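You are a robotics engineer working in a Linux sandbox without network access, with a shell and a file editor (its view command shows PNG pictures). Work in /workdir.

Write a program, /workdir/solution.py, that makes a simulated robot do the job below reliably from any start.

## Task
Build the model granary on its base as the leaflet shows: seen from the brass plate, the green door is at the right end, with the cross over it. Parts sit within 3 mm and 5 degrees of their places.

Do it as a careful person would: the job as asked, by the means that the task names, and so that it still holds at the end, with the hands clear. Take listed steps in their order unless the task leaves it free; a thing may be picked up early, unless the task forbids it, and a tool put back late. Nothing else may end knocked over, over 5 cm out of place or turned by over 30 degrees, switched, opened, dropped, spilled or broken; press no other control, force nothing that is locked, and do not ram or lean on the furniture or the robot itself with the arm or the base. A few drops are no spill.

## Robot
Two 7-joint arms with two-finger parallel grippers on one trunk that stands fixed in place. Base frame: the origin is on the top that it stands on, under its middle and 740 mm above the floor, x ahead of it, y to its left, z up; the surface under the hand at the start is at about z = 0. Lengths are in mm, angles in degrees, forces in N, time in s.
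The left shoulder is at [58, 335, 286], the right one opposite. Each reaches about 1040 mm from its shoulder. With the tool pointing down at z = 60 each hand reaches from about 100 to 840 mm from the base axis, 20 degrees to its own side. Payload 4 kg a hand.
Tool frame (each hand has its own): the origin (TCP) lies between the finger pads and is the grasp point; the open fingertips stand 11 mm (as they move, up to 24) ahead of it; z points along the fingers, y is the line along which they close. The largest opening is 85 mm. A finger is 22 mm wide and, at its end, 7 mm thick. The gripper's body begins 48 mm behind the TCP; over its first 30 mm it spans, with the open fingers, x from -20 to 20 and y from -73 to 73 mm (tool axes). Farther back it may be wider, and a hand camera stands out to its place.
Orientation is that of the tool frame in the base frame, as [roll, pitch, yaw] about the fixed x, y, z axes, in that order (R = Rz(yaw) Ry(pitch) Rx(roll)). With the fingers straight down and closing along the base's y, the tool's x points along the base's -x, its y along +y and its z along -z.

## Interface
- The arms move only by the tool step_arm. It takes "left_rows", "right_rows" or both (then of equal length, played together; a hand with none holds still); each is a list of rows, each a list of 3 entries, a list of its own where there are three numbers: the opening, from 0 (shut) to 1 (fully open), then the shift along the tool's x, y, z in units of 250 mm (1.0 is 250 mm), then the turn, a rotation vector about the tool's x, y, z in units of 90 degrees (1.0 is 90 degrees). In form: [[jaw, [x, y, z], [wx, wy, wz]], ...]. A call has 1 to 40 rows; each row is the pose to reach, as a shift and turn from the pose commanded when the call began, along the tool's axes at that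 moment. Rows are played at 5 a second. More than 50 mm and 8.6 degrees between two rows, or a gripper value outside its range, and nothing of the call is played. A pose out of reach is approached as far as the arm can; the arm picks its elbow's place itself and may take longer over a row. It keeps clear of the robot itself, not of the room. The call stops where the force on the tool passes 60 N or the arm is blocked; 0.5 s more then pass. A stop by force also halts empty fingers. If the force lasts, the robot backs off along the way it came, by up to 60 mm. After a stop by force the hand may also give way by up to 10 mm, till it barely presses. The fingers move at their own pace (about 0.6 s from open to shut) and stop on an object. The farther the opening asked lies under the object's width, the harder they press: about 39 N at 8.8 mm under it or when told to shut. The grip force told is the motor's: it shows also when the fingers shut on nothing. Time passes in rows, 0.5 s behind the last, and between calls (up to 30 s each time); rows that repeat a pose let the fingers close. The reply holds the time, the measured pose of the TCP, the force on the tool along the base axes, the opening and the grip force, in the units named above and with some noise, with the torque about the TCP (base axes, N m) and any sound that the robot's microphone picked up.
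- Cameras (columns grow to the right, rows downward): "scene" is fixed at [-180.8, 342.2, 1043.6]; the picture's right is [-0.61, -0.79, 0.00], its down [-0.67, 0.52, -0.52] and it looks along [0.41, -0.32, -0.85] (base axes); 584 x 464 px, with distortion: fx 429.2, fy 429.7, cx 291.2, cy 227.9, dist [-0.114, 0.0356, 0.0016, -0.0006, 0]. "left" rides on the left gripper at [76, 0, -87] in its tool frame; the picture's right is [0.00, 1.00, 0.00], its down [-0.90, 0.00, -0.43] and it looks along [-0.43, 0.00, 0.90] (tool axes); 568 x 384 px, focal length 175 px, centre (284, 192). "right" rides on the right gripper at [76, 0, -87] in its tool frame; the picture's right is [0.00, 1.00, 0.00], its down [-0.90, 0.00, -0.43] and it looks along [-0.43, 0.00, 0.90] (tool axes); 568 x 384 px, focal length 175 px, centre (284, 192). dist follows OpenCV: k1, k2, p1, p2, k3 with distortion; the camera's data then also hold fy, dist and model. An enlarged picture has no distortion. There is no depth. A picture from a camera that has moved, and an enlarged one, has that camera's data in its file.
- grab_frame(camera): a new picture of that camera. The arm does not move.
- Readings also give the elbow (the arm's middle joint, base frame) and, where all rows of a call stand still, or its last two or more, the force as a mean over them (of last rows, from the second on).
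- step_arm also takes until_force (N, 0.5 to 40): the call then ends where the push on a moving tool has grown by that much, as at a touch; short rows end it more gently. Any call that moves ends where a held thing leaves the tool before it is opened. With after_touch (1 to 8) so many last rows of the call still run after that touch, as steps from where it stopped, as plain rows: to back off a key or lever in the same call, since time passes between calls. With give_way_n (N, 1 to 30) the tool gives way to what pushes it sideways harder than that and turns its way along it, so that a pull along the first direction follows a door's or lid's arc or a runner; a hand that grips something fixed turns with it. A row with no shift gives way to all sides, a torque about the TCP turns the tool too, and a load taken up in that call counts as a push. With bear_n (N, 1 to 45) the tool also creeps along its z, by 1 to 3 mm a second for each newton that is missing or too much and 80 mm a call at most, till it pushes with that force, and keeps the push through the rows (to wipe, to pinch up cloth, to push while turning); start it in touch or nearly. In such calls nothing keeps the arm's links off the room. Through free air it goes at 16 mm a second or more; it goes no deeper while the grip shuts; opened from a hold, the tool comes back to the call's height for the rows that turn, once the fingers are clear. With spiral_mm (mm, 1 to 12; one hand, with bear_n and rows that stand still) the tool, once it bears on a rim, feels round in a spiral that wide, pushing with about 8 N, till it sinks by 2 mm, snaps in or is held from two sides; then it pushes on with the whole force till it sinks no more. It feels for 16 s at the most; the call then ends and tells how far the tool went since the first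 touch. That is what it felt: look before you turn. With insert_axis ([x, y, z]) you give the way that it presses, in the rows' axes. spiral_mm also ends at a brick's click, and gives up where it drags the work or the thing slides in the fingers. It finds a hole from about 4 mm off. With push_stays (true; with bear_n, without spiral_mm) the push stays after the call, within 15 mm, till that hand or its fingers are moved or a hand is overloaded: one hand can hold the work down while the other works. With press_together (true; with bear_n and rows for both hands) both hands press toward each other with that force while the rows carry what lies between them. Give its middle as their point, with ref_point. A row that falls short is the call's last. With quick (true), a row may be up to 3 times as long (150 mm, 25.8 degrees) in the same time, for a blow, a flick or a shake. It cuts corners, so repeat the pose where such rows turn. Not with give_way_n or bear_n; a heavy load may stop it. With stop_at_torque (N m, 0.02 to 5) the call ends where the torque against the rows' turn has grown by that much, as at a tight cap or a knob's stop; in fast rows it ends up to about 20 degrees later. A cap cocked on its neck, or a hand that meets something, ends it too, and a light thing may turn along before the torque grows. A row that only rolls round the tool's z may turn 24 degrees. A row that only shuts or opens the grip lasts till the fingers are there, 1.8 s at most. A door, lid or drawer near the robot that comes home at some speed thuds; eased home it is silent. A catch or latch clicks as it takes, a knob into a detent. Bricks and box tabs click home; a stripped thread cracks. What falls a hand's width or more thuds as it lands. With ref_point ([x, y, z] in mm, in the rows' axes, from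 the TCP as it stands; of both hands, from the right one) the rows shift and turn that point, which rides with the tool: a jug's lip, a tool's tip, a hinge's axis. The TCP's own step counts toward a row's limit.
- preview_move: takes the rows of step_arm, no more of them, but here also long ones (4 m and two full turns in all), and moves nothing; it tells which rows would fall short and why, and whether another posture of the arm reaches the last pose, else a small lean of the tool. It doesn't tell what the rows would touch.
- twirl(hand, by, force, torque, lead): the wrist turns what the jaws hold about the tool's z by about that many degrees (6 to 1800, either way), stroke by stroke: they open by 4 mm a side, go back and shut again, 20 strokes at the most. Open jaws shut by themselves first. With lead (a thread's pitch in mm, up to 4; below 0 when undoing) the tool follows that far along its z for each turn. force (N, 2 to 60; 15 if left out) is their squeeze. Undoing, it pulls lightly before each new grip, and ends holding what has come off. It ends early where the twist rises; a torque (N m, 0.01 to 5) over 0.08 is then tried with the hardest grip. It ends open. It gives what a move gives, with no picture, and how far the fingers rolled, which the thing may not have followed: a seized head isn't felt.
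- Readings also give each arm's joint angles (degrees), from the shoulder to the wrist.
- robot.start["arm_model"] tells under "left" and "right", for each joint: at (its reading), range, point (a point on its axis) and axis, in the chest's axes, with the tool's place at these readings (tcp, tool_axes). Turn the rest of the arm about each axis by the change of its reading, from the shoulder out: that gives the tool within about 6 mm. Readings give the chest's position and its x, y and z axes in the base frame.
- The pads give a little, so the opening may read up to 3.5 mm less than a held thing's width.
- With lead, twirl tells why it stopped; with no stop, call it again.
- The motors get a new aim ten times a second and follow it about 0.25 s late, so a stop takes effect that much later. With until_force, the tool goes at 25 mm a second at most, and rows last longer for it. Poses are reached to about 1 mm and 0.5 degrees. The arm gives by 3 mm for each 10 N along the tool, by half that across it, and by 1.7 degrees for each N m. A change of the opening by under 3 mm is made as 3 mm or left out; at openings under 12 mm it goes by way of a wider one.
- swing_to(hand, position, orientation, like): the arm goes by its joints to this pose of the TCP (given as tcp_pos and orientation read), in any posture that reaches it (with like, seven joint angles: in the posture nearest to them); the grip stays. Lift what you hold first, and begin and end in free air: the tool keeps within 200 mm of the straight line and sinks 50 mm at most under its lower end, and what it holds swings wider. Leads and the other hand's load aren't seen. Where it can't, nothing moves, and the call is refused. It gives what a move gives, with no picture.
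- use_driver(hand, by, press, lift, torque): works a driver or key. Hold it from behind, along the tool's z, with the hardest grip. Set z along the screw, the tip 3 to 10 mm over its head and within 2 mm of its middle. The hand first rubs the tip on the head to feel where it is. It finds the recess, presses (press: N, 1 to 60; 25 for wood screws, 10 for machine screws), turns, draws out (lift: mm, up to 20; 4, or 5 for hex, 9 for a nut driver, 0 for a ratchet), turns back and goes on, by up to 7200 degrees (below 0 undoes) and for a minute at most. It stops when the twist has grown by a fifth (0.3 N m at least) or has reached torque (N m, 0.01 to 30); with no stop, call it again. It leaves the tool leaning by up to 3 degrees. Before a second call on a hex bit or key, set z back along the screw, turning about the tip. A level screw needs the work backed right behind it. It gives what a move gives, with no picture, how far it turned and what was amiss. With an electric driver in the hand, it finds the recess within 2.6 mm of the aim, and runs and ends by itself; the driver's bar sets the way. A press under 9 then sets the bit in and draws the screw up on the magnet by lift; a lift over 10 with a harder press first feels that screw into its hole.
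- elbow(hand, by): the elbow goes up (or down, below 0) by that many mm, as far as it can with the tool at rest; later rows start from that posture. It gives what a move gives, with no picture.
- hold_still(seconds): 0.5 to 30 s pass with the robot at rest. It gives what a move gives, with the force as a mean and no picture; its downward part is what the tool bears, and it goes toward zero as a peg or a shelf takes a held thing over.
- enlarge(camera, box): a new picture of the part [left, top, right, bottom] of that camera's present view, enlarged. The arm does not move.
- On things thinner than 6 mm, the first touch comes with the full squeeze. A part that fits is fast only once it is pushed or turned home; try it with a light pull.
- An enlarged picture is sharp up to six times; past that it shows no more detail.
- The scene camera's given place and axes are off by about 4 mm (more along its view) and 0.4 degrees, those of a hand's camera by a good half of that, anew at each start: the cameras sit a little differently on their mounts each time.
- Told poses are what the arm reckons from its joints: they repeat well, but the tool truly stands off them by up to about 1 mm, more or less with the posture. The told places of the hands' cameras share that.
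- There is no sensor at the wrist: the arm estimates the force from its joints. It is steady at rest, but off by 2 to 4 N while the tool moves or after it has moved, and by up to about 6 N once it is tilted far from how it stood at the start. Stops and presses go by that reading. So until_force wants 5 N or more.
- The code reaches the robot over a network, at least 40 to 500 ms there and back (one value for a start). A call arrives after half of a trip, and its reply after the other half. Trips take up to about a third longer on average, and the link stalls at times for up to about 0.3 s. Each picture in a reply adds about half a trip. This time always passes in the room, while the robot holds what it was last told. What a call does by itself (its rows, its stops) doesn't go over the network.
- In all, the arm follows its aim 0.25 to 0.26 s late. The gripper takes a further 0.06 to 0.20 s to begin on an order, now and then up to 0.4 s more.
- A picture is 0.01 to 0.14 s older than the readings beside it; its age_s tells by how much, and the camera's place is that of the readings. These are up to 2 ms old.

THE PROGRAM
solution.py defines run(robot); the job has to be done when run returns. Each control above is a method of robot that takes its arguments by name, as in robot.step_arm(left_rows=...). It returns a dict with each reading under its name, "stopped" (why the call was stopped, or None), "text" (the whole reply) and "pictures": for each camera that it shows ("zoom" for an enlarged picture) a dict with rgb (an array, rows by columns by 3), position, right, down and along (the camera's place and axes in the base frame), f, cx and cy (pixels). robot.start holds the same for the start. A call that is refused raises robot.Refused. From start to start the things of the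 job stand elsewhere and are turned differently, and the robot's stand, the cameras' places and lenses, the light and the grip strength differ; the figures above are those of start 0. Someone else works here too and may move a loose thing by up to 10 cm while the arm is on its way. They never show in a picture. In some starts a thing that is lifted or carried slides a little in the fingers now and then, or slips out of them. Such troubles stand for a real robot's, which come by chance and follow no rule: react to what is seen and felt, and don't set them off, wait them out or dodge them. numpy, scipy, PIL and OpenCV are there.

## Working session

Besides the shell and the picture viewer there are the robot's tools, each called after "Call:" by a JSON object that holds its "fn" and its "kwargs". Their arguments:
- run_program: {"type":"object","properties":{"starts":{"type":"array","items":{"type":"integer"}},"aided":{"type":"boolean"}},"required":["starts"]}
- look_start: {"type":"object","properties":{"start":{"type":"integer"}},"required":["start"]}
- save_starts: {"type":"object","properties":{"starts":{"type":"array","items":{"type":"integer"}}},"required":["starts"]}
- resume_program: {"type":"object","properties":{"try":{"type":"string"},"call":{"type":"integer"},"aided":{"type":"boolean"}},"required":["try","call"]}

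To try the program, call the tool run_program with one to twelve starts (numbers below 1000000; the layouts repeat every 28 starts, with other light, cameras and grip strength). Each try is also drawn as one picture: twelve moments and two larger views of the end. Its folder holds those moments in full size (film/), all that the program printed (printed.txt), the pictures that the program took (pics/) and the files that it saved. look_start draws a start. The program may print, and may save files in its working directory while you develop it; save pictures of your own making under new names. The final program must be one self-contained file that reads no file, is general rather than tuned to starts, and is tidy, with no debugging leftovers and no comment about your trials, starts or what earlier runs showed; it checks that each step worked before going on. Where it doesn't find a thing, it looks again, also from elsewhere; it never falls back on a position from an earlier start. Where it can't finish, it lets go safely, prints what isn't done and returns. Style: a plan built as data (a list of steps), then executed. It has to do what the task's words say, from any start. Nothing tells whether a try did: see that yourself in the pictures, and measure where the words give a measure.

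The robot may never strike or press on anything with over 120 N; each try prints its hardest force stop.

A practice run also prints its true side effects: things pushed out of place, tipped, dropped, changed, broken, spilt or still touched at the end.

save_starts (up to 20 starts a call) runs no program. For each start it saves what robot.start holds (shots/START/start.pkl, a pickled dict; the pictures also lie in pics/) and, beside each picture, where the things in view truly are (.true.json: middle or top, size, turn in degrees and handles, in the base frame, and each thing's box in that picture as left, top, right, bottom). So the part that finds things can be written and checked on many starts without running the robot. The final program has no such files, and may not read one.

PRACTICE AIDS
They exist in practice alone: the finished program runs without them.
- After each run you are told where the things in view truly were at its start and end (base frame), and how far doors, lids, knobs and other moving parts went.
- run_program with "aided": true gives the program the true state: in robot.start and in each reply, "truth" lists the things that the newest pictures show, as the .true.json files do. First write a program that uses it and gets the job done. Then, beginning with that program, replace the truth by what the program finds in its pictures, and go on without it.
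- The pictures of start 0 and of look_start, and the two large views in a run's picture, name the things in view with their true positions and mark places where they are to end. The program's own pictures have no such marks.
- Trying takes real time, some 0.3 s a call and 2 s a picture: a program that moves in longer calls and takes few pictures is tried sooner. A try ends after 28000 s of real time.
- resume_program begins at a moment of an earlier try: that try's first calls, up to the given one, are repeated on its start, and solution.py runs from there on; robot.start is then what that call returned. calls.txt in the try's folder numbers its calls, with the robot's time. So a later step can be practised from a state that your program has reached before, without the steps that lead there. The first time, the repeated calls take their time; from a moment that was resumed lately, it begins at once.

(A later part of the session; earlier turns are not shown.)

```bash
cd /workdir && sed -n 258,296p src/k_build.py && cat src/f_arm.py
```

```text
            with contextlib.suppress(Trouble):
                self.measure_load(arm, touched=True)
        error = offset(shift(z=height) @ target, part.pose)
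        return error[2] < 6.0 and np.linalg.norm(error[3:5]) < 3.5

    def insert(self, arm, site, vias):
        """Lower the held part into its place and let go; a small one that meets a rim feels round for its hole."""
        part = arm.load
        self.measure_load(arm)
        target = self.target(part, site)
        first, *vias = (shift(*site.pose[:3, :3] @ via) @ target @ inverse(arm.held) for via in vias or [(site.rise + 3.0) * UP])
        arm.home_in(first)
        entered = self.goes_in(arm, target, max(site.rise - 14.0, -0.3), 1.2, vias)
        if not entered and part.kind.small:
            arm.follow([arm.aim] * 2, bear_n=8.0, spiral_mm=2.5, insert_axis=(-UP @ arm.aim[:3, :3]).tolist())
            entered = self.goes_in(arm, slid(target, part.pose), -0.3, 1.2)
        elif entered and site.rise > 14.0:
            entered = self.goes_in(arm, target, -0.3, 2.5)
        if not entered:
            arm.move(shift(z=site.rise + HOVER + target[2, 3] - part.pose[2, 3]) @ arm.aim, 8.0)
            part.refusals += 1
            part.unwanted |= part.refusals % (4 if part.kind is PINNACLE else 2) == 0
            if part.kind is PINNACLE and part.refusals % 2 == 0:
                arm.held = arm.held @ turn(z=90.0)
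            raise Trouble(f"the {part.kind.name} does not go in")
        part.unwanted = False
        self.release(arm, part)

    def sits_true(self, arm, part, place):
        """Whether a part is seen to sit level and right down in its place."""
        self.measure(part, self.two_views(arm, [part], surroundings(part.body, 15.0)), (3, 3, 3, 3, 3, 3), (2, 2, 1, 1, 1, 2), place)
        part.pose = nearest_alike(part.kind, part.pose, place)
        error = offset(place, part.pose)
        return max(np.linalg.norm(error[:2]), abs(error[2]), np.linalg.norm(error[3:5])) < 4.0

    def slide(self, rack, leg):
        """Slide a rack a little way over the table."""
        arm = leg.pick.arm
        self.reach_for(rack, leg.pick)
# ---------------------------------------------------------------- one arm

UPPER_ARM, FOREARM, FULL_REACH = 421.0, 314.5, 728.0


def between(start, end, step, angle=7.0):
    """Poses along the straight way from one pose to another, at most a step and an angle apart; the last is included."""
    move = offset(start, end)
    count = int(max(1, np.ceil(np.linalg.norm(move[:3]) / step), np.ceil(np.linalg.norm(move[3:]) / angle)))
    return [nudge(start, move * k / count) for k in range(1, count + 1)]


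class Arm:
    """Moves one hand, and takes its pictures."""

    def __init__(self, robot, name):
        self.robot, self.name = robot, name
        model = robot.start["arm_model"][name]
        self.shoulder = np.array([*model["point"][0][:2], model["point"][1][2]]) + robot.start["chest position"]
        self.side = np.sign(self.shoulder[1])
        self.column = Shape([loft(*(circle(98, z, *self.shoulder[:2], 12) for z in (0, 335)))])
        self.mount = np.eye(4)
        self.tint = self.load = self.held = self.grasp = None
        self.shunned, self.waits = [], False
        self.read(robot.start)
        self.aim, self.jaw = self.pose, min(self.width, OPENING)
        self.lens = inverse(self.pose) @ View(robot.start["pictures"][name]).told

    def read(self, reply):
        self.pose = shift(*reply[self.name + "_tcp_pos"])
        self.pose[:3, :3] = Rotation.from_euler("xyz", reply[self.name + "_orientation"], degrees=True).as_matrix()
        self.width = reply[self.name + "_gripper_width"]
        self.squeeze = reply[self.name + "_finger_force"]
        self.force = np.array(reply[self.name + "_ft_force"])
        self.joints = np.array(reply[self.name + "_joint angles"])
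        self.elbow = np.array(reply[self.name + "_elbow"])

    def rows(self, poses):
        rows, spin = [], np.zeros(3)
        for pose in poses:
            move = offset(np.eye(4), inverse(self.aim) @ pose)
            spin = min((move[3:] + 360.0 * k * unit(move[3:]) for k in (0, -1, 1)), key=lambda s: np.linalg.norm(s - spin))
            rows.append([self.jaw / OPENING, (move[:3] / 250).tolist(), (spin / 90).tolist()])
        return {self.name + "_rows": rows}

    def can_follow(self, poses):
        """Whether the robot's own preview finds the poses in reach and clear of itself."""
        try:
            reply = self.robot.preview_move(**self.rows(poses))
        except self.robot.Refused:
            return False
        return not any("short" in key for key in reply)

    def follow(self, poses, **options):
        """Play the poses as rows; returns why the arm stopped early, if it did."""
        poses = [pose for leg in itertools.pairwise([self.aim, *poses]) for pose in between(*leg, 49.0, 8.4)]
        while poses:
            count = next((k for k, pose in enumerate(poses[:40]) if apart(self.aim, pose)[1] > 120.0), 40)
            part, poses = poses[:count], poses[count:]
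            reply = self.robot.step_arm(**self.rows(part), **options)
            self.read(reply)
            distance, angle = apart(self.pose, part[-1])
            stopped = reply["stopped"] or ("fell short" if distance > 4.0 + 0.02 * apart(self.aim, self.pose)[0] or angle > 2.0 else None)
            self.aim = self.pose if stopped or distance > 4.0 or options.get("bear_n") else part[-1]
            self.watch_load(stopped)
            if stopped:
                return stopped
        return None

    def watch_load(self, stopped):
        """Keep up with where the held part is, and notice if it has gone."""
        if self.load:
            part = self.load
            part.pose = self.pose @ self.held
            if self.width < self.grasp.width - 4.5 or "left the tool" in (stopped or ""):
                self.load = None
                raise Lost(part, "slipped out of the fingers")

    def pinch(self):
        """The middle of where the pads touch the held part, as a pose in the tool's frame."""
        points, tip = carry(self.held, self.load.shape.skin(3.0)), fingertip(self.width)
        touching = (np.abs(np.abs(points - (tip - 18.75) * UP) - [0.0, self.width / 2, 0.0]) < [11.5, 2.5, 19.25]).all(1)
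        return shift(*points[touching].mean(0)) if touching.any() else PADS

    def swung(self, angle):
        """The held part's pose after a swing round the pinch."""
        return self.pose @ self.pinch() @ turn(y=angle) @ inverse(self.pinch()) @ self.held

    def overhang(self):
        """From the pinch to the held part's middle, along the tool's x and z."""
        return carry(inverse(self.pinch()) @ self.held, self.load.shape.centre)[::2]

    def overhung(self):
        """Whether a part is held so far off its middle that its weight may swing it."""
        return bool(self.load) and np.hypot(*self.overhang()) > 43.0

    def swings(self, span, step):
        """Angles by which the held part may have swung: a span either way, or if overhung from a span past the fingers right up to the camera."""
        return np.arange(-span, 121, step) - np.degrees(np.arctan2(*self.overhang())) if self.overhung() else np.arange(-span, span + 1, step)

    def move(self, goal, step=40.0, **options):
        return self.follow(between(self.aim, goal, step), **options)

    def home_in(self, goal, step=8.0):
        """Move to a pose, and take up what the readings then show to be left."""
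        for _ in range(5):
            self.move(goal, step)
            error = offset(self.pose, goal)
            if np.abs(error[:2] @ self.level_axes()).max() < 0.55 and np.abs(error[3:]).max() < 0.45:
                return
            self.aim = self.pose

    def level_axes(self):
        """The line of closing and the one across it, on the table's plane."""
        return turn(z=bearing(self.pose[:, 1]))[:2, :2]

    def set_jaw(self, width):
        self.jaw = float(np.clip(width, 0.0, OPENING))
        self.follow([self.aim])

    def untwist(self):
        """Bring the elbow back over the line from shoulder to wrist; the tool ends where it began."""
        like = self.joints.copy()
        like[0], like[2] = -self.side * bearing(carry(self.aim, -WRIST * UP) - self.shoulder), 0.0
        angles = Rotation.from_matrix(self.aim[:3, :3]).as_euler("xyz", degrees=True)
        try:
            reply = self.robot.swing_to(hand=self.name, position=self.aim[:3, 3].tolist(), orientation=angles.tolist(), like=like.tolist())
        except self.robot.Refused:
            return
        self.read(reply)
        self.aim = self.pose if reply["stopped"] else self.aim
        self.watch_load(reply["stopped"])

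    def polar(self, pose):
        """A pose about the shoulder: radius, azimuth, height, the tool's lean (two) and its spin from mid range."""
        reach = pose[:2, 3] - self.shoulder[:2]
        local = turn(z=-bearing(reach)) @ pose
        axis = np.cross(-UP, local[:3, 2])
        lean = unit(axis) * np.degrees(np.arctan2(np.linalg.norm(axis), -local[2, 2]))
        spin = bearing((turn(*-lean) @ local)[:3, 0])
        return np.array([np.linalg.norm(reach), bearing(reach), pose[2, 3], lean[0], lean[1], spin])

    def cartesian(self, polar):
        radius, azimuth, height, lean_x, lean_y, spin = polar
        foot = shift(*self.shoulder[:2]) @ turn(z=azimuth) @ shift(radius, 0.0, height)
        return foot @ turn(lean_x, lean_y) @ turn(z=spin + 180.0) @ DOWN

    def wound(self, pose, spin):
        """A pose in polar form, its spin counted the way round that comes nearest to a spin of the wrist."""
        polar = self.polar(pose)
        polar[5] = spin + wrap(polar[5] - spin)
        return polar

    def polar_now(self):
        return self.wound(self.aim, -self.side * (self.joints[6] + self.joints[4] * np.cos(np.radians(self.joints[5]))))

    def arc(self, start, end, rate=1.0):
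        """Poses from one polar pose to another, so many to a row's length; the last is included."""
        change, lean = end - start, np.radians(max(17.0, *(np.linalg.norm(polar[3:5]) for polar in (start, end))))
        length = np.linalg.norm([change[0], np.radians(change[1]) * max(start[0], end[0]), change[2]])
        angle = np.linalg.norm(change[3:5]) + abs(change[5] + change[1]) + lean * abs(change[1])
        count = int(np.ceil(rate * max(length / 42.0, angle / 7.5)))
        return [self.cartesian(start + change * k / count) for k in range(1, count + 1)]

    def raised(self, polar, height):
        """The polar pose at another height, drawn in as far as the arm's reach asks."""
        polar = np.array([polar[0], polar[1], height, *polar[3:]])
        while polar[0] > 400.0 and np.linalg.norm(carry(self.cartesian(polar), -WRIST * UP) - self.shoulder) > FULL_REACH - 3.0:
            polar[0] -= 5.0
        return polar

    def swivelled(self, poses, swivel):
        """For tool poses and swivels of the elbow: the wrist's three angles, its distance from the shoulder, and the elbow's place."""
        poses, swivel = np.asarray(poses)[:, None], np.radians(swivel)[:, None]
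        tool = poses[..., :3, 2]
        reach = poses[..., :3, 3] - WRIST * tool - self.shoulder
        span = np.linalg.norm(reach, axis=-1, keepdims=True)
        ahead = reach / span
        side = unit(np.cross(UP, ahead))
        out = np.minimum((span ** 2 + UPPER_ARM ** 2 - FOREARM ** 2) / (2 * span), UPPER_ARM - 0.1)
        elbow = out * ahead + np.sqrt(UPPER_ARM ** 2 - out ** 2) * (np.cos(swivel) * np.cross(ahead, side) + np.sin(swivel) * side)
        fore = unit(reach - elbow)
        hinge, wrist = unit(np.cross(elbow, fore)), unit(np.cross(fore, tool))
        roll, bend = np.arccos(np.clip([(hinge * wrist).sum(-1), (fore * tool).sum(-1)], -1, 1))
        spin = np.arctan2((wrist * poses[..., :3, 0]).sum(-1), -(wrist * poses[..., :3, 1]).sum(-1))
        return *np.degrees([roll, bend, spin]), span[..., 0], self.shoulder + elbow

    def postures(self, poses):
        """For tool poses: how awkward the best posture is (0 is easy, infinite is none), its elbow's place and its wrist's spin."""
        swivel = np.arange(-60.0, 61.0, 10.0)
        roll, bend, spin, span, elbow = self.swivelled(poses, swivel)
        cost = (swivel / 68.75) ** 2 + (roll / 120.0) ** 2
        for excess in ((20.0 - bend) / 15.0, (bend - 100.0) / 12.0, (abs(spin) - 135.0) / 25.0, (span - 700.0) / 28.0, (275.0 - span) / 23.0):
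            cost += np.maximum(excess, 0.0) ** 2
        cost[(roll > 160.0) | (bend > 113.0) | (abs(spin) > 168.0) | (span < 252.0) | (span > FULL_REACH)] = np.inf
        best = np.arange(len(cost)), cost.argmin(1)
        return cost[best], elbow[best], spin[best]

    def at_ease(self, pose):
        """Whether the wrist is well bent and far from the end of its turn, so that the elbow has no cause to swing out."""
        _, bend, spin, _, _ = self.swivelled([pose], [0.0])
        return bend.item() > 30.0 and abs(spin.item()) < 120.0

    def strain(self, poses, hovers):
        """How awkward it is to work at tool poses, coming from others."""
        strain = np.maximum(self.postures(poses)[0], self.postures(hovers)[0])
        strain += (np.maximum(-self.side * poses[:, 1, 3] - 40.0, 0.0) / 110.0) ** 2
        for shunned in self.shunned:
            near = np.linalg.norm(poses[:, :2, 3] - shunned[:2, 3], axis=1) < 70.0
            strain += near * np.where(np.einsum("kij,ij->k", poses[:, :3, :3], shunned[:3, :3]) > 2.9, 30.0, 6.0)
        return strain

    def links(self, pose, elbow):
        """The arm from the table to the wrist."""
        pieces = [self.column.corners, strut(self.shoulder, elbow, 120), strut(elbow, carry(pose, -WRIST * UP), 110)]
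        return Body(Shape(pieces), np.eye(4))

    def hand(self, pose, width):
        """The gripper at a pose, with what it holds."""
        bodies = [Body(shape, pose) for shape in gripper(width)]
        return bodies + ([Body(self.load.shape, pose @ self.held)] if self.load else [])

    def bodies(self):
        """The whole arm as it stands."""
        return [self.links(self.pose, self.elbow)] + [Body(shape, self.pose) for shape in (*gripper(self.width), CAMERA_CASE)]

    def view_from(self, pose):
        """A blank view with the tool at a pose, to tell what it would show."""
        axes = dict(zip(("right", "down", "along", "position"), (pose @ self.lens)[:3].T))
        blank = dict(axes, rgb=np.zeros((384, 568, 3), np.uint8), f=175.3, cx=284.0, cy=192.0)
        return View(blank, self.mount, self.hand(pose, self.width))

    def enlarge(self, box_):
        reply = self.robot.enlarge(camera=self.name, box=[float(side) for side in box_])
        view = View(reply["pictures"]["zoom"], self.mount)
        self.pose = view.told @ inverse(self.lens)
        view.screens = self.hand(self.pose, self.width)
        view.tint = self.tint
        return view

    def photograph(self, points, margin=0.0):
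        """A picture enlarged as far as it can be with the points, and a margin of pixels, in it."""
        whole = self.view_from(self.pose)
        pixels = np.clip(whole.project(points), 0, whole.size)
        half = whole.size / 2 * np.clip(((np.ptp(pixels, axis=0) + 2 * margin) / whole.size).max(), 1 / 6, 1.0)
        middle = np.clip((pixels.min(0) + pixels.max(0)) / 2, half, whole.size - half)
        return self.enlarge([*(middle - half), *(middle + half)])
```

```bash
cd /workdir && cat src/i_plan.py
```

```text
# ---------------------------------------------------------------- choosing arm and grasp

# A pose for a thing, and how far it must rise to be free there.
Site = namedtuple("Site", "pose rise")

# One arm's grasp of a thing at a site: the tool's pose, and the direction in which the hand comes and goes.
Hold = namedtuple("Hold", "cost arm grasp site tool exit", defaults=[None] * 3)

# A carry in one grasp.  It ends at a site, or in the air with the other hand's hold.
Leg = namedtuple("Leg", "cost pick put taker", defaults=[None])

IN_HAND = None
HOVER, BERTH = 22.0, 36.0
HARDEST = 60.0
SLIDE_SHIFT, SLIDE_TURN = 38.0, 24.0


def engagement(body, tool, width, exit_):
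    """How far the fingers must go in a direction to be clear of a body."""
    return (carry(body.pose, body.shape.corners) @ exit_).max() - (carry(tool, gripper(width)[0].corners) @ exit_).min()


def closing_hand(tool, width):
    """The room that a hand takes up while it closes on something."""
    return [Body(shape, tool) for shape in (*gripper(width + GAP), gripper(width)[0])]


def hands_clear(tools, widths):
    """Whether two hands keep clear of each other."""
    hands = [closing_hand(tool, width) + [Body(CAMERA_CASE, tool)] for tool, width in zip(tools, widths)]
    return all(clearance(carry(pose, shape.skin(12.0 if shape.radius > 100 else 4.0)), other, 9.0) >= 9.0
               for one, other in (hands, hands[::-1]) for shape, pose in one)


def air_poses(attitude=None):
    """Poses in the room between the arms: of all sorts, or else in one attitude at any heading."""
    dice = np.random.default_rng(0)
    poses, spins = np.tile(np.eye(4), (1500, 1, 1)), dice.normal(size=(1500, 4))
    poses[:, :3, :3] = Rotation.from_quat(spins).as_matrix() if attitude is None else Rotation.from_quat(spins * [0, 0, 1, 1]).as_matrix() @ attitude
    poses[:, :3, 3] = dice.uniform((280, -130, 150), (620, 130, 340), (1500, 3))
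    return poses


class Planner:
    """Finds the easiest way to bring one thing to a site, among the other things but those gone and with some bodies added."""

    def __init__(self, cell, thing, gone=(), added=()):
        self.cell, self.thing, self.kind = cell, thing, thing.kind
        self.obstacles = {arm: cell.obstacles(arm, thing, *cell.riders(thing), *gone, added=added) for arm in cell.arms}
        self.bodies = cell.bodies(thing, *cell.riders(thing), *gone) + list(added)
        self.known = {}

    def start(self):
        """The site where the thing is now."""
        if any(arm.load is self.thing for arm in self.cell.arms):
            return IN_HAND
        skin = carry(self.thing.pose, self.kind.shape.skin(3.0))
        sideways = 5.0 * turn(z=bearing(self.thing.pose[:, 0]))[:3, :2].T

        def free(rise):
            return all(any(clearance(skin + rise * UP + sign * way, self.bodies, 0.0) > -1.5 for sign in (1, -1)) for way in (0.0, *sideways))

        rise = next(filter(free, range(0, 80, 2)), 80)
        return Site(self.thing.pose, rise + 2.0 * (rise > 0))

    def footprints(self):
        cloud = np.vstack([obstacles.cloud for obstacles in self.obstacles.values()])
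        return cKDTree(cloud[cloud[:, 2] < 130.0, :2])

    def elbow_room(self, points):
        """How far the points are, seen from above, from anything that stands on the table and from the arms' bounds."""
        return np.minimum(self.footprints.query(points[:, :2])[0], (self.cell.bounds - points[:, :2] @ self.cell.outward.T).min(1))

    def strains(self, arm, grasps, site, lowest_tip=0.9):
        """Tool poses for each grasp and each alike turn of the thing at a site, and how awkward they are."""
        tools = site.pose @ self.kind.symmetries @ np.array([grasp.tool for grasp in grasps])[:, None]
        tips = np.array([(own[:, 2, :3] @ gripper(grasp.width)[0].corners.T).min(1) for own, grasp in zip(tools, grasps)])
        clear = (tips + tools[..., 2, 3] > lowest_tip) & (tools[..., 2, 2] < 0.3)
        flat = tools[clear]
        strains = np.full(clear.shape, np.inf)
        strains[clear] = arm.strain(flat, shift(z=site.rise + HOVER) @ flat) + (np.arccos(np.clip(-flat[:, 2, 2], -1, 1)) / 0.74) ** 2
        return tools, strains

    def tightness(self, arm, tool, width, way):
        """How closely the hand passes other things along a way to a pose: 0 is clear, infinite is blocked."""
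        key = (arm, tool.round(2).tobytes(), width, way.round(1).tobytes())
            least = 7.0
            for share in (0.0, 0.2, 0.6, 1.0):
                pose = shift(*share * way) @ tool
                if least >= 1.5:
                    least = self.cell.room(arm, pose, closing_hand(pose, width), self.obstacles[arm], least)
            self.known[key] = ((7.0 - least) / 2.5) ** 2 if least >= 1.5 else np.inf

    def hold(self, arm, grasp, site, tools, strains, limit=HARDEST):
        """The best hold that one grasp leaves at a site; the hand comes from above, or else along its fingers."""
        best = None
        for k in np.argsort(strains):
            exits = [(UP, 0.0), (-tools[k, :3, 2], 3.0)] if site.rise == 0.0 and -0.98 < tools[k, 2, 2] < -0.3 else [(UP, 0.0)]
            for exit_, extra in exits:
                if strains[k] + extra < limit:
                    length = max(site.rise, engagement(Body(self.kind.shape, site.pose), tools[k], grasp.width, exit_)) + HOVER
                    cost = strains[k] + extra + self.tightness(arm, tools[k], grasp.width, length * exit_)
                    if cost < limit:
                        best, limit = Hold(cost, arm, grasp, site, tools[k], exit_), cost
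        return best

    def holds(self, site):
        """Holds of the thing at a site, or in free air if that has no pose: the easiest first, and no two much alike."""
        if site is IN_HAND:
            return [Hold(0.0, arm, arm.grasp._replace(tool=inverse(arm.held))) for arm in self.cell.arms if arm.load]
        grasps, found = self.kind.grasps, []
        costs = np.array([grasp.cost for grasp in grasps])
        traits = np.array([grasp.tool[:3] * [2.0, 0.0, 2.0, 0.07] for grasp in grasps])
        for arm in self.cell.arms:
            tools, strains = (None, np.zeros((len(grasps), 1))) if site.pose is None else self.strains(arm, grasps, site)
            bounds = costs + strains.min(1)
            while bounds.min() < HARDEST:
                k = bounds.argmin()
                hold = Hold(0.0, arm, grasps[k]) if tools is None else self.hold(arm, grasps[k], site, tools[k], strains[k])
                bounds[k] = np.inf
                if hold:
                    found.append(hold._replace(cost=hold.cost + costs[k]))
                    bounds[np.linalg.norm(traits - traits[k], axis=(1, 2)) < 0.9] = np.inf
        return sorted(found, key=lambda hold: hold.cost)

    def leg(self, start, end, limit=HARDEST):
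        """The easiest carry from one site to another in a single grasp, if there is one under the limit."""
        if start is IN_HAND:
            pick, = self.holds(IN_HAND)
            (tools,), (strains,) = self.strains(pick.arm, [pick.grasp], end, lowest_tip=-3.0)
            put = self.hold(pick.arm, pick.grasp, end, tools, strains, limit)
            return put and Leg(put.cost, pick, put)
        grasps, options, best = self.kind.grasps, [], None
        for arm in self.cell.arms:
            (picks, pick_strains), (puts, put_strains) = (self.strains(arm, grasps, site) for site in (start, end))
            for k, grasp in enumerate(grasps):
                bound = grasp.cost + pick_strains[k].min() + put_strains[k].min()
                options.append((bound, arm, grasp, (picks[k], pick_strains[k]), (puts[k], put_strains[k])))
        for bound, arm, grasp, picking, putting in sorted(options, key=lambda option: option[0]):
            if bound >= limit:
                break
            pick = self.hold(arm, grasp, start, *picking, limit - grasp.cost - putting[1].min())
            put = pick and self.hold(arm, grasp, end, *putting, limit - grasp.cost - pick.cost)
            if put:
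                limit = grasp.cost + pick.cost + put.cost
                best = Leg(limit, pick, put)
        return best

    def effort(self, site):
        """How hard it is to take hold of the thing at a site."""
        leg = self.leg(site, site)
        return leg.cost / 2 if leg else np.inf

    def free_sites(self, near, rest):
        """Places on open table where the thing can rest in a given way, the nearest to a point first."""
        outline = carry(rest, self.kind.shape.skin(12.0))
        middle = (outline.min(0) + outline.max(0)) / 2 * [1, 1, 0]
        points = self.cell.spots(25.0)
        points = points[self.elbow_room(points) > np.ptp(outline[:, :2], axis=0).min() / 2 + BERTH]
        points = points[np.argsort(np.linalg.norm(points - near, axis=1))]
        yaws = np.arange(0.0, 360.0 / self.kind.turns, 30.0) if abs(rest[2, 2]) > 0.99 else np.arange(0.0, 360.0, 45.0)
        taken = {yaw: [] for yaw in yaws}
        for point, yaw in itertools.product(points, yaws):
            if all(np.linalg.norm(point - other) > 70.0 for other in taken[yaw]):
                move = shift(*point) @ turn(z=yaw) @ shift(*-middle)
                if self.cell.on_table(carry(move, outline), BERTH).all() and self.elbow_room(carry(move, outline)).min() > BERTH:
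                    taken[yaw].append(point)
                    yield Site(move @ rest, 0.0)

    def aside(self):
        """An easy carry to the open table, where the thing stands upright if it can."""
        if not self.holds(self.start):
            return None
        for limit, rest in itertools.product((2.5, 10.0, HARDEST), self.kind.rests):
            for site in itertools.islice(self.free_sites(self.thing.pose[:3, 3], rest), 80):
                leg = self.leg(self.start, site, limit)
                if leg:
                    return leg
        return None

    def by_table(self, end, limit):
        """The first leg of the easiest way under the limit that sets the thing down and goes on in a new grasp."""
        near, best = (self.thing.pose[:3, 3] + end.pose[:3, 3]) / 2, None
        for rest in self.kind.rests[:1] if self.thing.pose[2, 2] > 0.9 else self.kind.rests[::-1]:
            limit -= self.kind.regrasp if best and rest[2, 2] > 0.9 else 0.0
            for count, site in enumerate(self.free_sites(near, rest)):
                if count >= (200 if limit == HARDEST and self.kind.small else 60):
                    break
                onward = limit > 0.0 and self.leg(end, site, limit)
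                first = onward and self.leg(self.start, site, limit - onward.cost)
                if first:
                    best, limit = first, first.cost + onward.cost - 0.5
        return best

    def by_standing(self, end):
        """The first leg of a way on which the thing is laid down anew, and then stood up."""
        sites = itertools.islice(self.free_sites(self.thing.pose[:3, 3], self.kind.rests[0]), 0, 100, 25)
        return next(filter(None, (self.by_table(site, HARDEST) for site in sites if self.leg(end, site))), None)

    def meeting(self, giver, taker):
        """The leg that brings the thing in one hold to where the other hand can take it in another.  What dangles is not tilted for it."""
        dangles = self.thing.turned and giver.arm.overhung()
        middles = air_poses(self.thing.pose[:3, :3] if dangles else None)
        holds, poses = (giver, taker), middles @ shift(*-self.kind.shape.centre)
        for symmetry in self.kind.symmetries if giver.arm is not taker.arm else ():
            tools = giver.grasp.tool, symmetry @ taker.grasp.tool
            if not hands_clear(tools, [hold.grasp.width for hold in holds]):
                continue
            costs = np.maximum(90.0 - self.elbow_room(middles[:, :3, 3]), 0.0) / 40.0 + middles[:, 2, 3] / 200.0
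            lever = np.cross(tools[0][:3, 1], self.kind.shape.centre - (tools[0] @ PADS)[:3, 3])
            beside, above = (poses[:, 2, :3] @ one for one in (lever, np.cross(lever, tools[0][:3, 1])))
            costs += np.minimum(abs(beside) / 15.0, 3.0) + np.maximum(above - 20.0, 0.0) / 5.0
            for hold, tool in zip(holds, tools):
                inward = -hold.arm.side * (poses @ tool @ shift(z=-WRIST))[:, 1, 3]
                costs += hold.arm.strain(poses @ tool, poses @ tool @ shift(z=-80.0)) + (np.maximum(inward + 120.0, 0.0) / 70.0) ** 2
            for k in np.argsort(costs)[:min(30, (costs < 15.0).sum())]:
                put, take = (hold._replace(site=Site(poses[k], 0.0), tool=poses[k] @ tool, exit=-(poses[k] @ tool)[:3, 2])
                             for hold, tool in zip(holds, tools))
                if all(self.in_the_open(hold, Body(self.kind.shape, poses[k])) for hold in (put, take)):
                    return Leg(costs[k], giver, put, take)
        return None

    def in_the_open(self, hold, body):
        return all(self.cell.room(hold.arm, pose, closing_hand(pose, hold.grasp.width) + [body], self.obstacles[hold.arm], 35.0) >= 35.0
                   for pose in (hold.tool, shift(*80.0 * hold.exit - 30.0 * UP) @ hold.tool))

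    def by_hand(self, end):
        """The first leg of a way on which the thing passes from hand to hand, once or else twice."""
        firsts, lasts = self.holds(self.start)[:16], self.holds(end)[:24]
        for first, last in sorted(itertools.product(firsts, lasts), key=lambda pair: pair[0].cost + pair[1].cost):
            leg = self.meeting(first, last)
            if leg:
                return leg
        for middle in self.holds(Site(None, 0.0)) if lasts else ():
            leg = next(filter(None, (self.meeting(first, middle) for first in firsts)), None)
            if leg and any(self.meeting(middle, last) for last in lasts):
                return leg
        return None

    def way(self, end):
        """The first leg of the easiest way to a site: straight there, or by a change of grasp."""
        straight = self.leg(self.start, end)
        if not (straight or self.holds(self.start)):
            return None
        limit = straight.cost - self.kind.regrasp if straight else HARDEST
        return self.by_table(end, limit) or straight or self.by_hand(end) or self.by_standing(end)

    def open_ways(self):
        """Free shifts of the thing toward open table where it can be taken: the best of each heading, the most useful first."""
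        skin, ways = carry(self.thing.pose, self.kind.shape.skin(5.0)) + 2.0 * UP, []
        gap = clearance(skin, self.bodies, 0.0)

        def free(way):
            return clearance(skin + way, self.bodies, 0.0) > gap - 1.5 and self.cell.on_table(skin + way).all()

        def gain(way):
            before, after = (self.elbow_room(points).clip(0, 100) for points in (skin, skin + way))
            pose = self.kind.fallen(self.thing.pose) if after.min() > 8.0 else self.thing.pose
            in_reach = np.isfinite(self.effort(Site(shift(*way) @ pose, 0.0)))
            return 100.0 * in_reach + (after - before).mean() + after.min() - before.min() - 0.25 * np.linalg.norm(way)

        neighbour = min(self.bodies, key=lambda body: clearance(skin, [body], 200.0))
        for heading in bearing(neighbour.pose[:, 0]) + np.arange(0, 360, 15):
            reached = list(itertools.takewhile(free, (carry(turn(z=heading), [far, 0.0, 0.0]) for far in range(10, 260, 10))))
            ways.append(max(((gain(way), way) for way in reached[::-4]), key=lambda pair: pair[0], default=(0.0, None)))
        return [way for merit, way in sorted(ways, key=lambda pair: -pair[0]) if merit > 2.0]

    def push(self):
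        """A way to set the shut fingers behind a lying thing, as low as they go, and push it toward open table."""
        skin, middle = (carry(self.thing.pose, points) for points in (self.kind.shape.skin(3.0), self.kind.shape.centre))
        shade, fingers = np.vstack([skin - drop * UP for drop in (0.0, 10.0, 20.0)]), gripper(0.0)[0]
        ways = self.open_ways() if np.ptp(skin[:, 2]) < min(65.0, np.ptp(skin[:, :2], axis=0).max()) else ()
        for way, height, tilt in itertools.product(ways, max(skin[:, 2].min(), 0.0) + np.array([2.0, 5.0, 9.0, 14.0]), (0, 15, 30, 40)):
            legs = []
            for yaw, side, aside in itertools.product(range(0, 360, 90), {tilt, -tilt}, (0.0, 5.0, -5.0, 9.0, -9.0)):
                tool = shift(*middle[:2]) @ turn(z=bearing(way)) @ shift(y=aside) @ turn(z=yaw) @ DOWN @ turn(y=side) @ shift(z=-fingertip(0.0))
                tool = shift(z=height - lowest(Body(fingers, tool))) @ tool
                line = [shift(*-back * unit(way)) @ tool for back in np.arange(0.0, self.kind.shape.radius + 50.0, 3.0)]
                line = list(itertools.takewhile(lambda pose: clearance(shade, [Body(fingers, pose)], 7.0) < 7.0, line))
                for arm in self.cell.arms if line and clearance(skin, [Body(fingers, pose) for pose in line], 0.0) < -2.5 else ():
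                    cost = abs(aside) / 5.0 + arm.strain(line[-1][None], line[:1])[0]
                    if cost < 12.0:
                        cost += sum(self.tightness(arm, line[-1], 0.0, one) for one in (2 * HOVER * UP, way))
                        legs.append(Leg(cost, *(Hold(cost, arm, None, None, pose) for pose in (line[-1], shift(*way) @ line[-1]))))
            if any(leg.cost < 12.0 for leg in legs):
                return min(legs, key=lambda leg: leg.cost)
        return None

    def slide(self, pose):
        """The easiest way to slide the thing over the table to a pose, if nothing is in its way."""
        start, end, skin, best = Site(self.thing.pose, 0.0), Site(pose, 0.0), self.kind.loaded_skin(5.0), None
        gaps = [clearance(carry(one, skin), self.bodies, 8.0) for one in [start.pose] + between(start.pose, pose, 10.0)]
        if min(gaps) < gaps[0] - 1.0 or not self.cell.on_table(carry(pose, skin)).all():
            return None
        for arm in self.cell.arms:
            (picks, pick_strains), (puts, put_strains) = (self.strains(arm, self.kind.grasps, site) for site in (start, end))
            for k, side in np.argwhere(np.isfinite(pick_strains + put_strains)):
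                grasp = self.kind.grasps[k]
                limit = (best.cost if best else HARDEST) - grasp.cost
                pick = self.hold(arm, grasp, start, picks[k, [side]], pick_strains[k, [side]], limit)
                put = pick and self.hold(arm, grasp, end, puts[k, [side]], put_strains[k, [side]], limit - pick.cost)
                if put:
                    best = Leg(grasp.cost + pick.cost + put.cost, pick, put)
        return best

    def shunt(self, ahead):
        """A short slide of a rack, well within what leaves it in its place, that makes its parts easiest to take with some bodies added."""
        rack, riders = self.thing, self.cell.riders(self.thing)
        planner = Planner(self.cell, riders[0], [rack, *riders], ahead)
        costs = np.array([grasp.cost for grasp in planner.kind.grasps])

        def sites(pose):
            return [Site(pose @ inverse(rack.pose) @ rider.pose, 12.0) for rider in riders]

        def promise(pose):
            return sum(min((costs + planner.strains(arm, planner.kind.grasps, site)[1].min(1)).min() for arm in self.cell.arms) for site in sites(pose))

        moves = itertools.product((0.5, 1.0), range(0, 360, 30), (-1.0, -0.5, 0.0, 0.5, 1.0))
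        poses = [nudge(rack.pose, np.array([*carry(turn(z=heading), [far * SLIDE_SHIFT, 0, 0]), 0, 0, spin * SLIDE_TURN])) for far, heading, spin in moves]
        best, least = None, sum(map(planner.effort, sites(rack.pose))) - 8.0
        for hope, pose in sorted(((promise(pose), pose) for pose in poses if least > 0.0), key=lambda pair: pair[0]):
            leg = hope < least and self.slide(pose)
            effort = sum(map(planner.effort, sites(pose))) + leg.cost / 10 if leg else np.inf
            if effort < least:
                best, least = leg, effort - 0.3
        return best
```

```bash
cd /workdir && cat src/b_grip.py pl.py t108.py pp.py
```

```text
# ---------------------------------------------------------------- the gripper

OPENING = 85.0
WRIST = 309.5
PADS = shift(z=14.0)
_grippers = {}


def fingertip(width):
    """How far the fingertips stand ahead of the TCP at an opening."""
    return 24.2 - 57.15 + np.sqrt(57.15 ** 2 - (width / 2 - 5.3) ** 2)


def gripper(width):
    """The hand's shape at an opening, as (fingers, everything behind them)."""
    width = round(2 * width) / 2
    if width not in _grippers:
        y, z = width / 2, fingertip(width)
        finger = [box(22, (y, y + 7.5), (z - 37.5, z)), box(16, (y + 7.5, y + 14.5), (z - 40, z - 7))]
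        linkage = slab((-19.5, 19.5), [(y + 1, z - 39), (y + 17, z - 38), (y + 34, z - 47), (73, -70), (70, -96), (8, -80)])
        hand = [linkage, mirrored(linkage, 1), box(40, 84, (-95, -47)),
                loft(circle(80, -85, sides=10), circle(80, -230, sides=10)),
                loft(circle(80, -230, sides=10), circle(110, -300, sides=10), circle(100, -360, sides=10)),
                box((-57, -30), 34, (-123, -81)), box((35, 80), 96, (-176, -135))]
        _grippers[width] = Shape(finger + [mirrored(piece, 1) for piece in finger]), Shape(hand)
    return _grippers[width]


CAMERA_CASE = Shape([box((38, 98), 28, (-125, -80))])


"rebuild things from a plain run's pictures"
from dev import *
import json,fake
from pp import pics
class Plain:
    def __init__(s,run):
        s.run=run; n=int(run.split('start')[1]); s.P={p[0]:p[2] for p in pics(run)[0]}
        r=s.r=fake.Fake(0); r.start=pickle.load(open(f'shots/{n}/start.pkl','rb')); r.state=dict(r.start); s.b=Builder(r); c=s.c=r.cell=s.b.cell
        f=f'runs/{run}/stock.pkl'
        if not os.path.exists(f):
            W={a:[] for a in c.arms}
            for k in s.P:
                v=s.view(k)
                if abs(v.focus-350.7)>1: break
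                W[v.arm].append(c.screened(v.arm,v))
            c.take_stock(W); c.orient(sum(W.values(),[]))
            pickle.dump(([(a.mount,a.tint) for a in c.arms],[(t.kind.name,t.pose,t.place,t.lost,t.carrier and c.things.index(t.carrier)) for t in c.things],c.bounds,[c.rests[a] for a in c.arms]),open(f,'wb'))
        M,T,c.bounds,R=pickle.load(open(f,'rb')); c.rests=dict(zip(c.arms,R))
        for a,m in zip(c.arms,M): a.mount,a.tint=m
        c.things=[Thing(KINDS[t[0]],t[1]) for t in T]
        for t,x in zip(c.things,T): t.place,t.lost,t.carrier=x[2],x[3],x[4] and c.things[x[4]]
        s.b.built['base'],=c.of_kind(BASE)
    def view(s,k,hand=None,width=85):
        d=json.load(open(s.P[k][:-4]+'.json')); d['rgb']=cv2.imread(s.P[k])[...,::-1].copy(); told=View(d).told
        arm=s.c.arms[hand] if hand is not None else min(s.c.arms,key=lambda a: abs((a.polar(told@inverse(a.lens))[1]*a.side+75+10)%20-10)+np.abs(a.polar(told@inverse(a.lens))[0]-np.array([270,300,430,580,760])).min())
        arm.pose=arm.aim=told@inverse(arm.lens); arm.width=width; arm.elbow=arm.postures([arm.pose])[1][0]
        o=s.c.other(arm); o.pose=o.aim=s.c.rests[o]; o.elbow=o.postures([o.pose])[1][0]
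        v=View(d,arm.mount,arm.hand(arm.pose,width)); v.tint=arm.tint; v.arm=arm; v.tool=arm.pose; v.name=str(k); return v
    def build(s,upto):
        b=s.b
        for k,st in enumerate(PLAN):
            if st.name==upto: b.done=k; return
            if isinstance(st,Put):
                t=next(t for t in b.loose() if t.kind is st.kind); t.place,t.carrier,t.pose=st.place,b.built['base'],b.built['base'].pose@st.place; b.built[st.name]=t
from pl import *
import core
p=Plain('054_start118'); c=p.c
for k in (858,864,875,901,937,943,949,952,953,958,961,962,967,970):
    v=p.view(k,1,6); print(k,v.tool[:3,3],'z',v.tool[:3,2],'x',v.tool[:3,0])
# row of the wall's end in the whole view
for k in (864,876,943,949,953,958,962,967):
    v=p.view(k,1,6); red=paints(v)[...,1]>60; col=int(v.project(carry(v.tool,[60,0,5.]))[0]); rows=np.flatnonzero(red[:,col]); print(k,'end row',192+(rows[0]-v.centre[1])*175.3/v.focus)
"pp.py RUN from to [every] [cols] : contact sheet of a plain run's pictures by call number"
import sys,glob,cv2,json,numpy as np
def pics(run):
    C=[l.split() for l in open(f'runs/{run}/calls.txt')]; E=[(int(c[0]),float(c[1])) for c in C if c[3]=='enlarge']
    F=sorted(glob.glob(f'runs/{run}/pics/*_zoom.png'),key=lambda f:int(f.split('/')[-1].split('_')[0]))
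    return [(n,t,f) for (n,t),f in zip(E,F)],len(E)
if __name__=='__main__':
    P,ne=pics(sys.argv[1]); print(len(P),ne)
    if ',' in sys.argv[2]: S=[p for p in P if str(p[0]) in sys.argv[2].split(',')]; cols=int(sys.argv[3])
    else:
        a,b=map(int,sys.argv[2:4]); ev=int(sys.argv[4]) if len(sys.argv)>4 else 1; cols=int(sys.argv[5]) if len(sys.argv)>5 else 6
        S=[p for p in P if a<=p[0]<=b][::ev]
    w=1560//cols; ims=[]
    for n,t,f in S:
        im=cv2.imread(f); im=cv2.resize(im,(w,w*384//568),interpolation=cv2.INTER_AREA); cv2.putText(im,'%d %.0fs'%(n,t),(2,12),0,.45,(0,255,255),1); ims.append(im)
    ims+=[ims[0]*0]*(-len(ims)%cols); cv2.imwrite('v/a.png',np.vstack([np.hstack(ims[k:k+cols]) for k in range(0,len(ims),cols)]))
```

```bash
cd /workdir && export OMP_NUM_THREADS=1 && sed -n 898,972p runs/054_start118/calls.txt | cut -c1-150 | awk '{printf "%s | ", $0} END {print ""}' | cut -c1-5000; python3 t108.py; python3 pp.py 054_start118 875,937,952,961,864,943 3
```

```text
898 1119.2 s enlarge | 899 1119.4 s preview_move | 900 1120.9 s step_arm | 901 1121.0 s enlarge | 902 1122.0 s step_arm | 903 1122.8 s step_arm | 904 1123.6 s step_arm | 905 1124.4 s step_arm | 906 1125.2 s step_arm | 907 1127.2 s step_arm | 908 1128.3 s step_arm | 909 1129.5 s step_arm | 910 1130.5 s step_arm | 911 1131.5 s step_arm | 912 1133.1 s step_arm | 913 1133.4 s preview_move | 914 1136.3 s step_arm | 915 1136.4 s enlarge | 916 1136.5 s enlarge | 917 1136.8 s preview_move | 918 1139.8 s step_arm | 919 1141.0 s step_arm | 920 1141.1 s enlarge | 921 1141.2 s enlarge | 922 1141.4 s preview_move | 923 1144.3 s step_arm | 924 1146.9 s swing_to | 925 1147.0 s enlarge | 926 1147.2 s preview_move | 927 1150.2 s step_arm | 928 1151.8 s step_arm | 929 1151.9 s enlarge | 930 1152.0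 s enlarge | 931 1157.0 s step_arm | 932 1157.2 s preview_move | 933 1160.1 s step_arm | 934 1160.2 s enlarge | 935 1160.3 s preview_move | 936 1161.8 s step_arm | 937 1161.9 s enlarge | 938 1163.0 s step_arm | 939 1165.0 s step_arm | 940 1166.2 s step_arm | 941 1167.2 s step_arm | 942 1168.2 s step_arm | 943 1168.3 s enlarge | 944 1168.4 s enlarge | 945 1168.5 s enlarge | 946 1169.6 s preview_move | 947 1172.8 s step_arm | 948 1174.6 s step_arm | 949 1174.7 s enlarge | 950 1174.9 s preview_move | 951 1176.6 s step_arm | 952 1176.6 s enlarge | 953 1176.8 s enlarge | 954 1177.0 s enlarge | 955 1177.1 s enlarge | 956 1178.1 s preview_move | 957 1180.3 s step_arm | 958 1180.4 s enlarge | 959 1180.5 s preview_move | 960 1182.4 s step_arm | 961 1182.5 s enlarge | 962 1182.7 s enlarge | 963 1182.8 s enlarge | 964 1182.9 s enlarge | 965 1184.0 s preview_move | 966 1186.4 s step_arm | 967 1186.5 s enlarge | 968 1186.7 s preview_move | 969 1188.8 s step_arm | 970 1188.8 s enlarge | 971 1189.3 s preview_move | 972 1192.3 s step_arm | 
858 [ 435.24 -281.13  117.54] z [ 0.  0. -1.] x [-0.16 -0.99 -0.  ]
864 [ 435.11 -281.17  105.71] z [ 0.  0. -1.] x [-0.16 -0.99 -0.  ]
875 [319.57 124.2  252.59] z [ 0.  0. -1.] x [-0.35  0.94  0.  ]
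901 [ 476.3  -287.41  116.74] z [-0.01  0.   -1.  ] x [-0.15 -0.99 -0.  ]
937 [ 473.45 -283.89  124.63] z [-0.  0. -1.] x [0.15 0.99 0.  ]
943 [ 476.   -277.95  107.44] z [-0.  0. -1.] x [0.16 0.99 0.  ]
949 [249.61 -26.19 262.45] z [-0.14  0.37 -0.92] x [-0.33  0.86  0.4 ]
952 [249.59  94.05 247.24] z [-0.14  0.37 -0.92] x [-0.33  0.86  0.4 ]
953 [250.22  93.33 247.75] z [-0.14  0.37 -0.92] x [-0.33  0.86  0.4 ]
958 [369.17  96.51 307.18] z [-0.01  0.01 -1.  ] x [-0.36  0.93  0.01]
961 [248.82  96.35 257.22] z [-0.01  0.01 -1.  ] x [-0.36  0.93  0.01]
962 [248.92  96.36 257.5 ] z [-0.01  0.01 -1.  ] x [-0.36  0.93  0.01]
967 [441.69  90.31 262.05] z [-0.16  0.42 -0.89] x [-0.32  0.83  0.45]
970 [250.86  90.84 246.92] z [-0.16  0.42 -0.9 ] x [-0.32  0.84  0.45]
864 end row 37.28690659405706
876 end row 37.285108173076935
943 end row 66.51524060962437
949 end row 67.68010204081632
953 end row 66.72962395378991
958 end row 66.73441447593034
962 end row 66.71966191104183
967 end row 41.65483304042178
342 342
```

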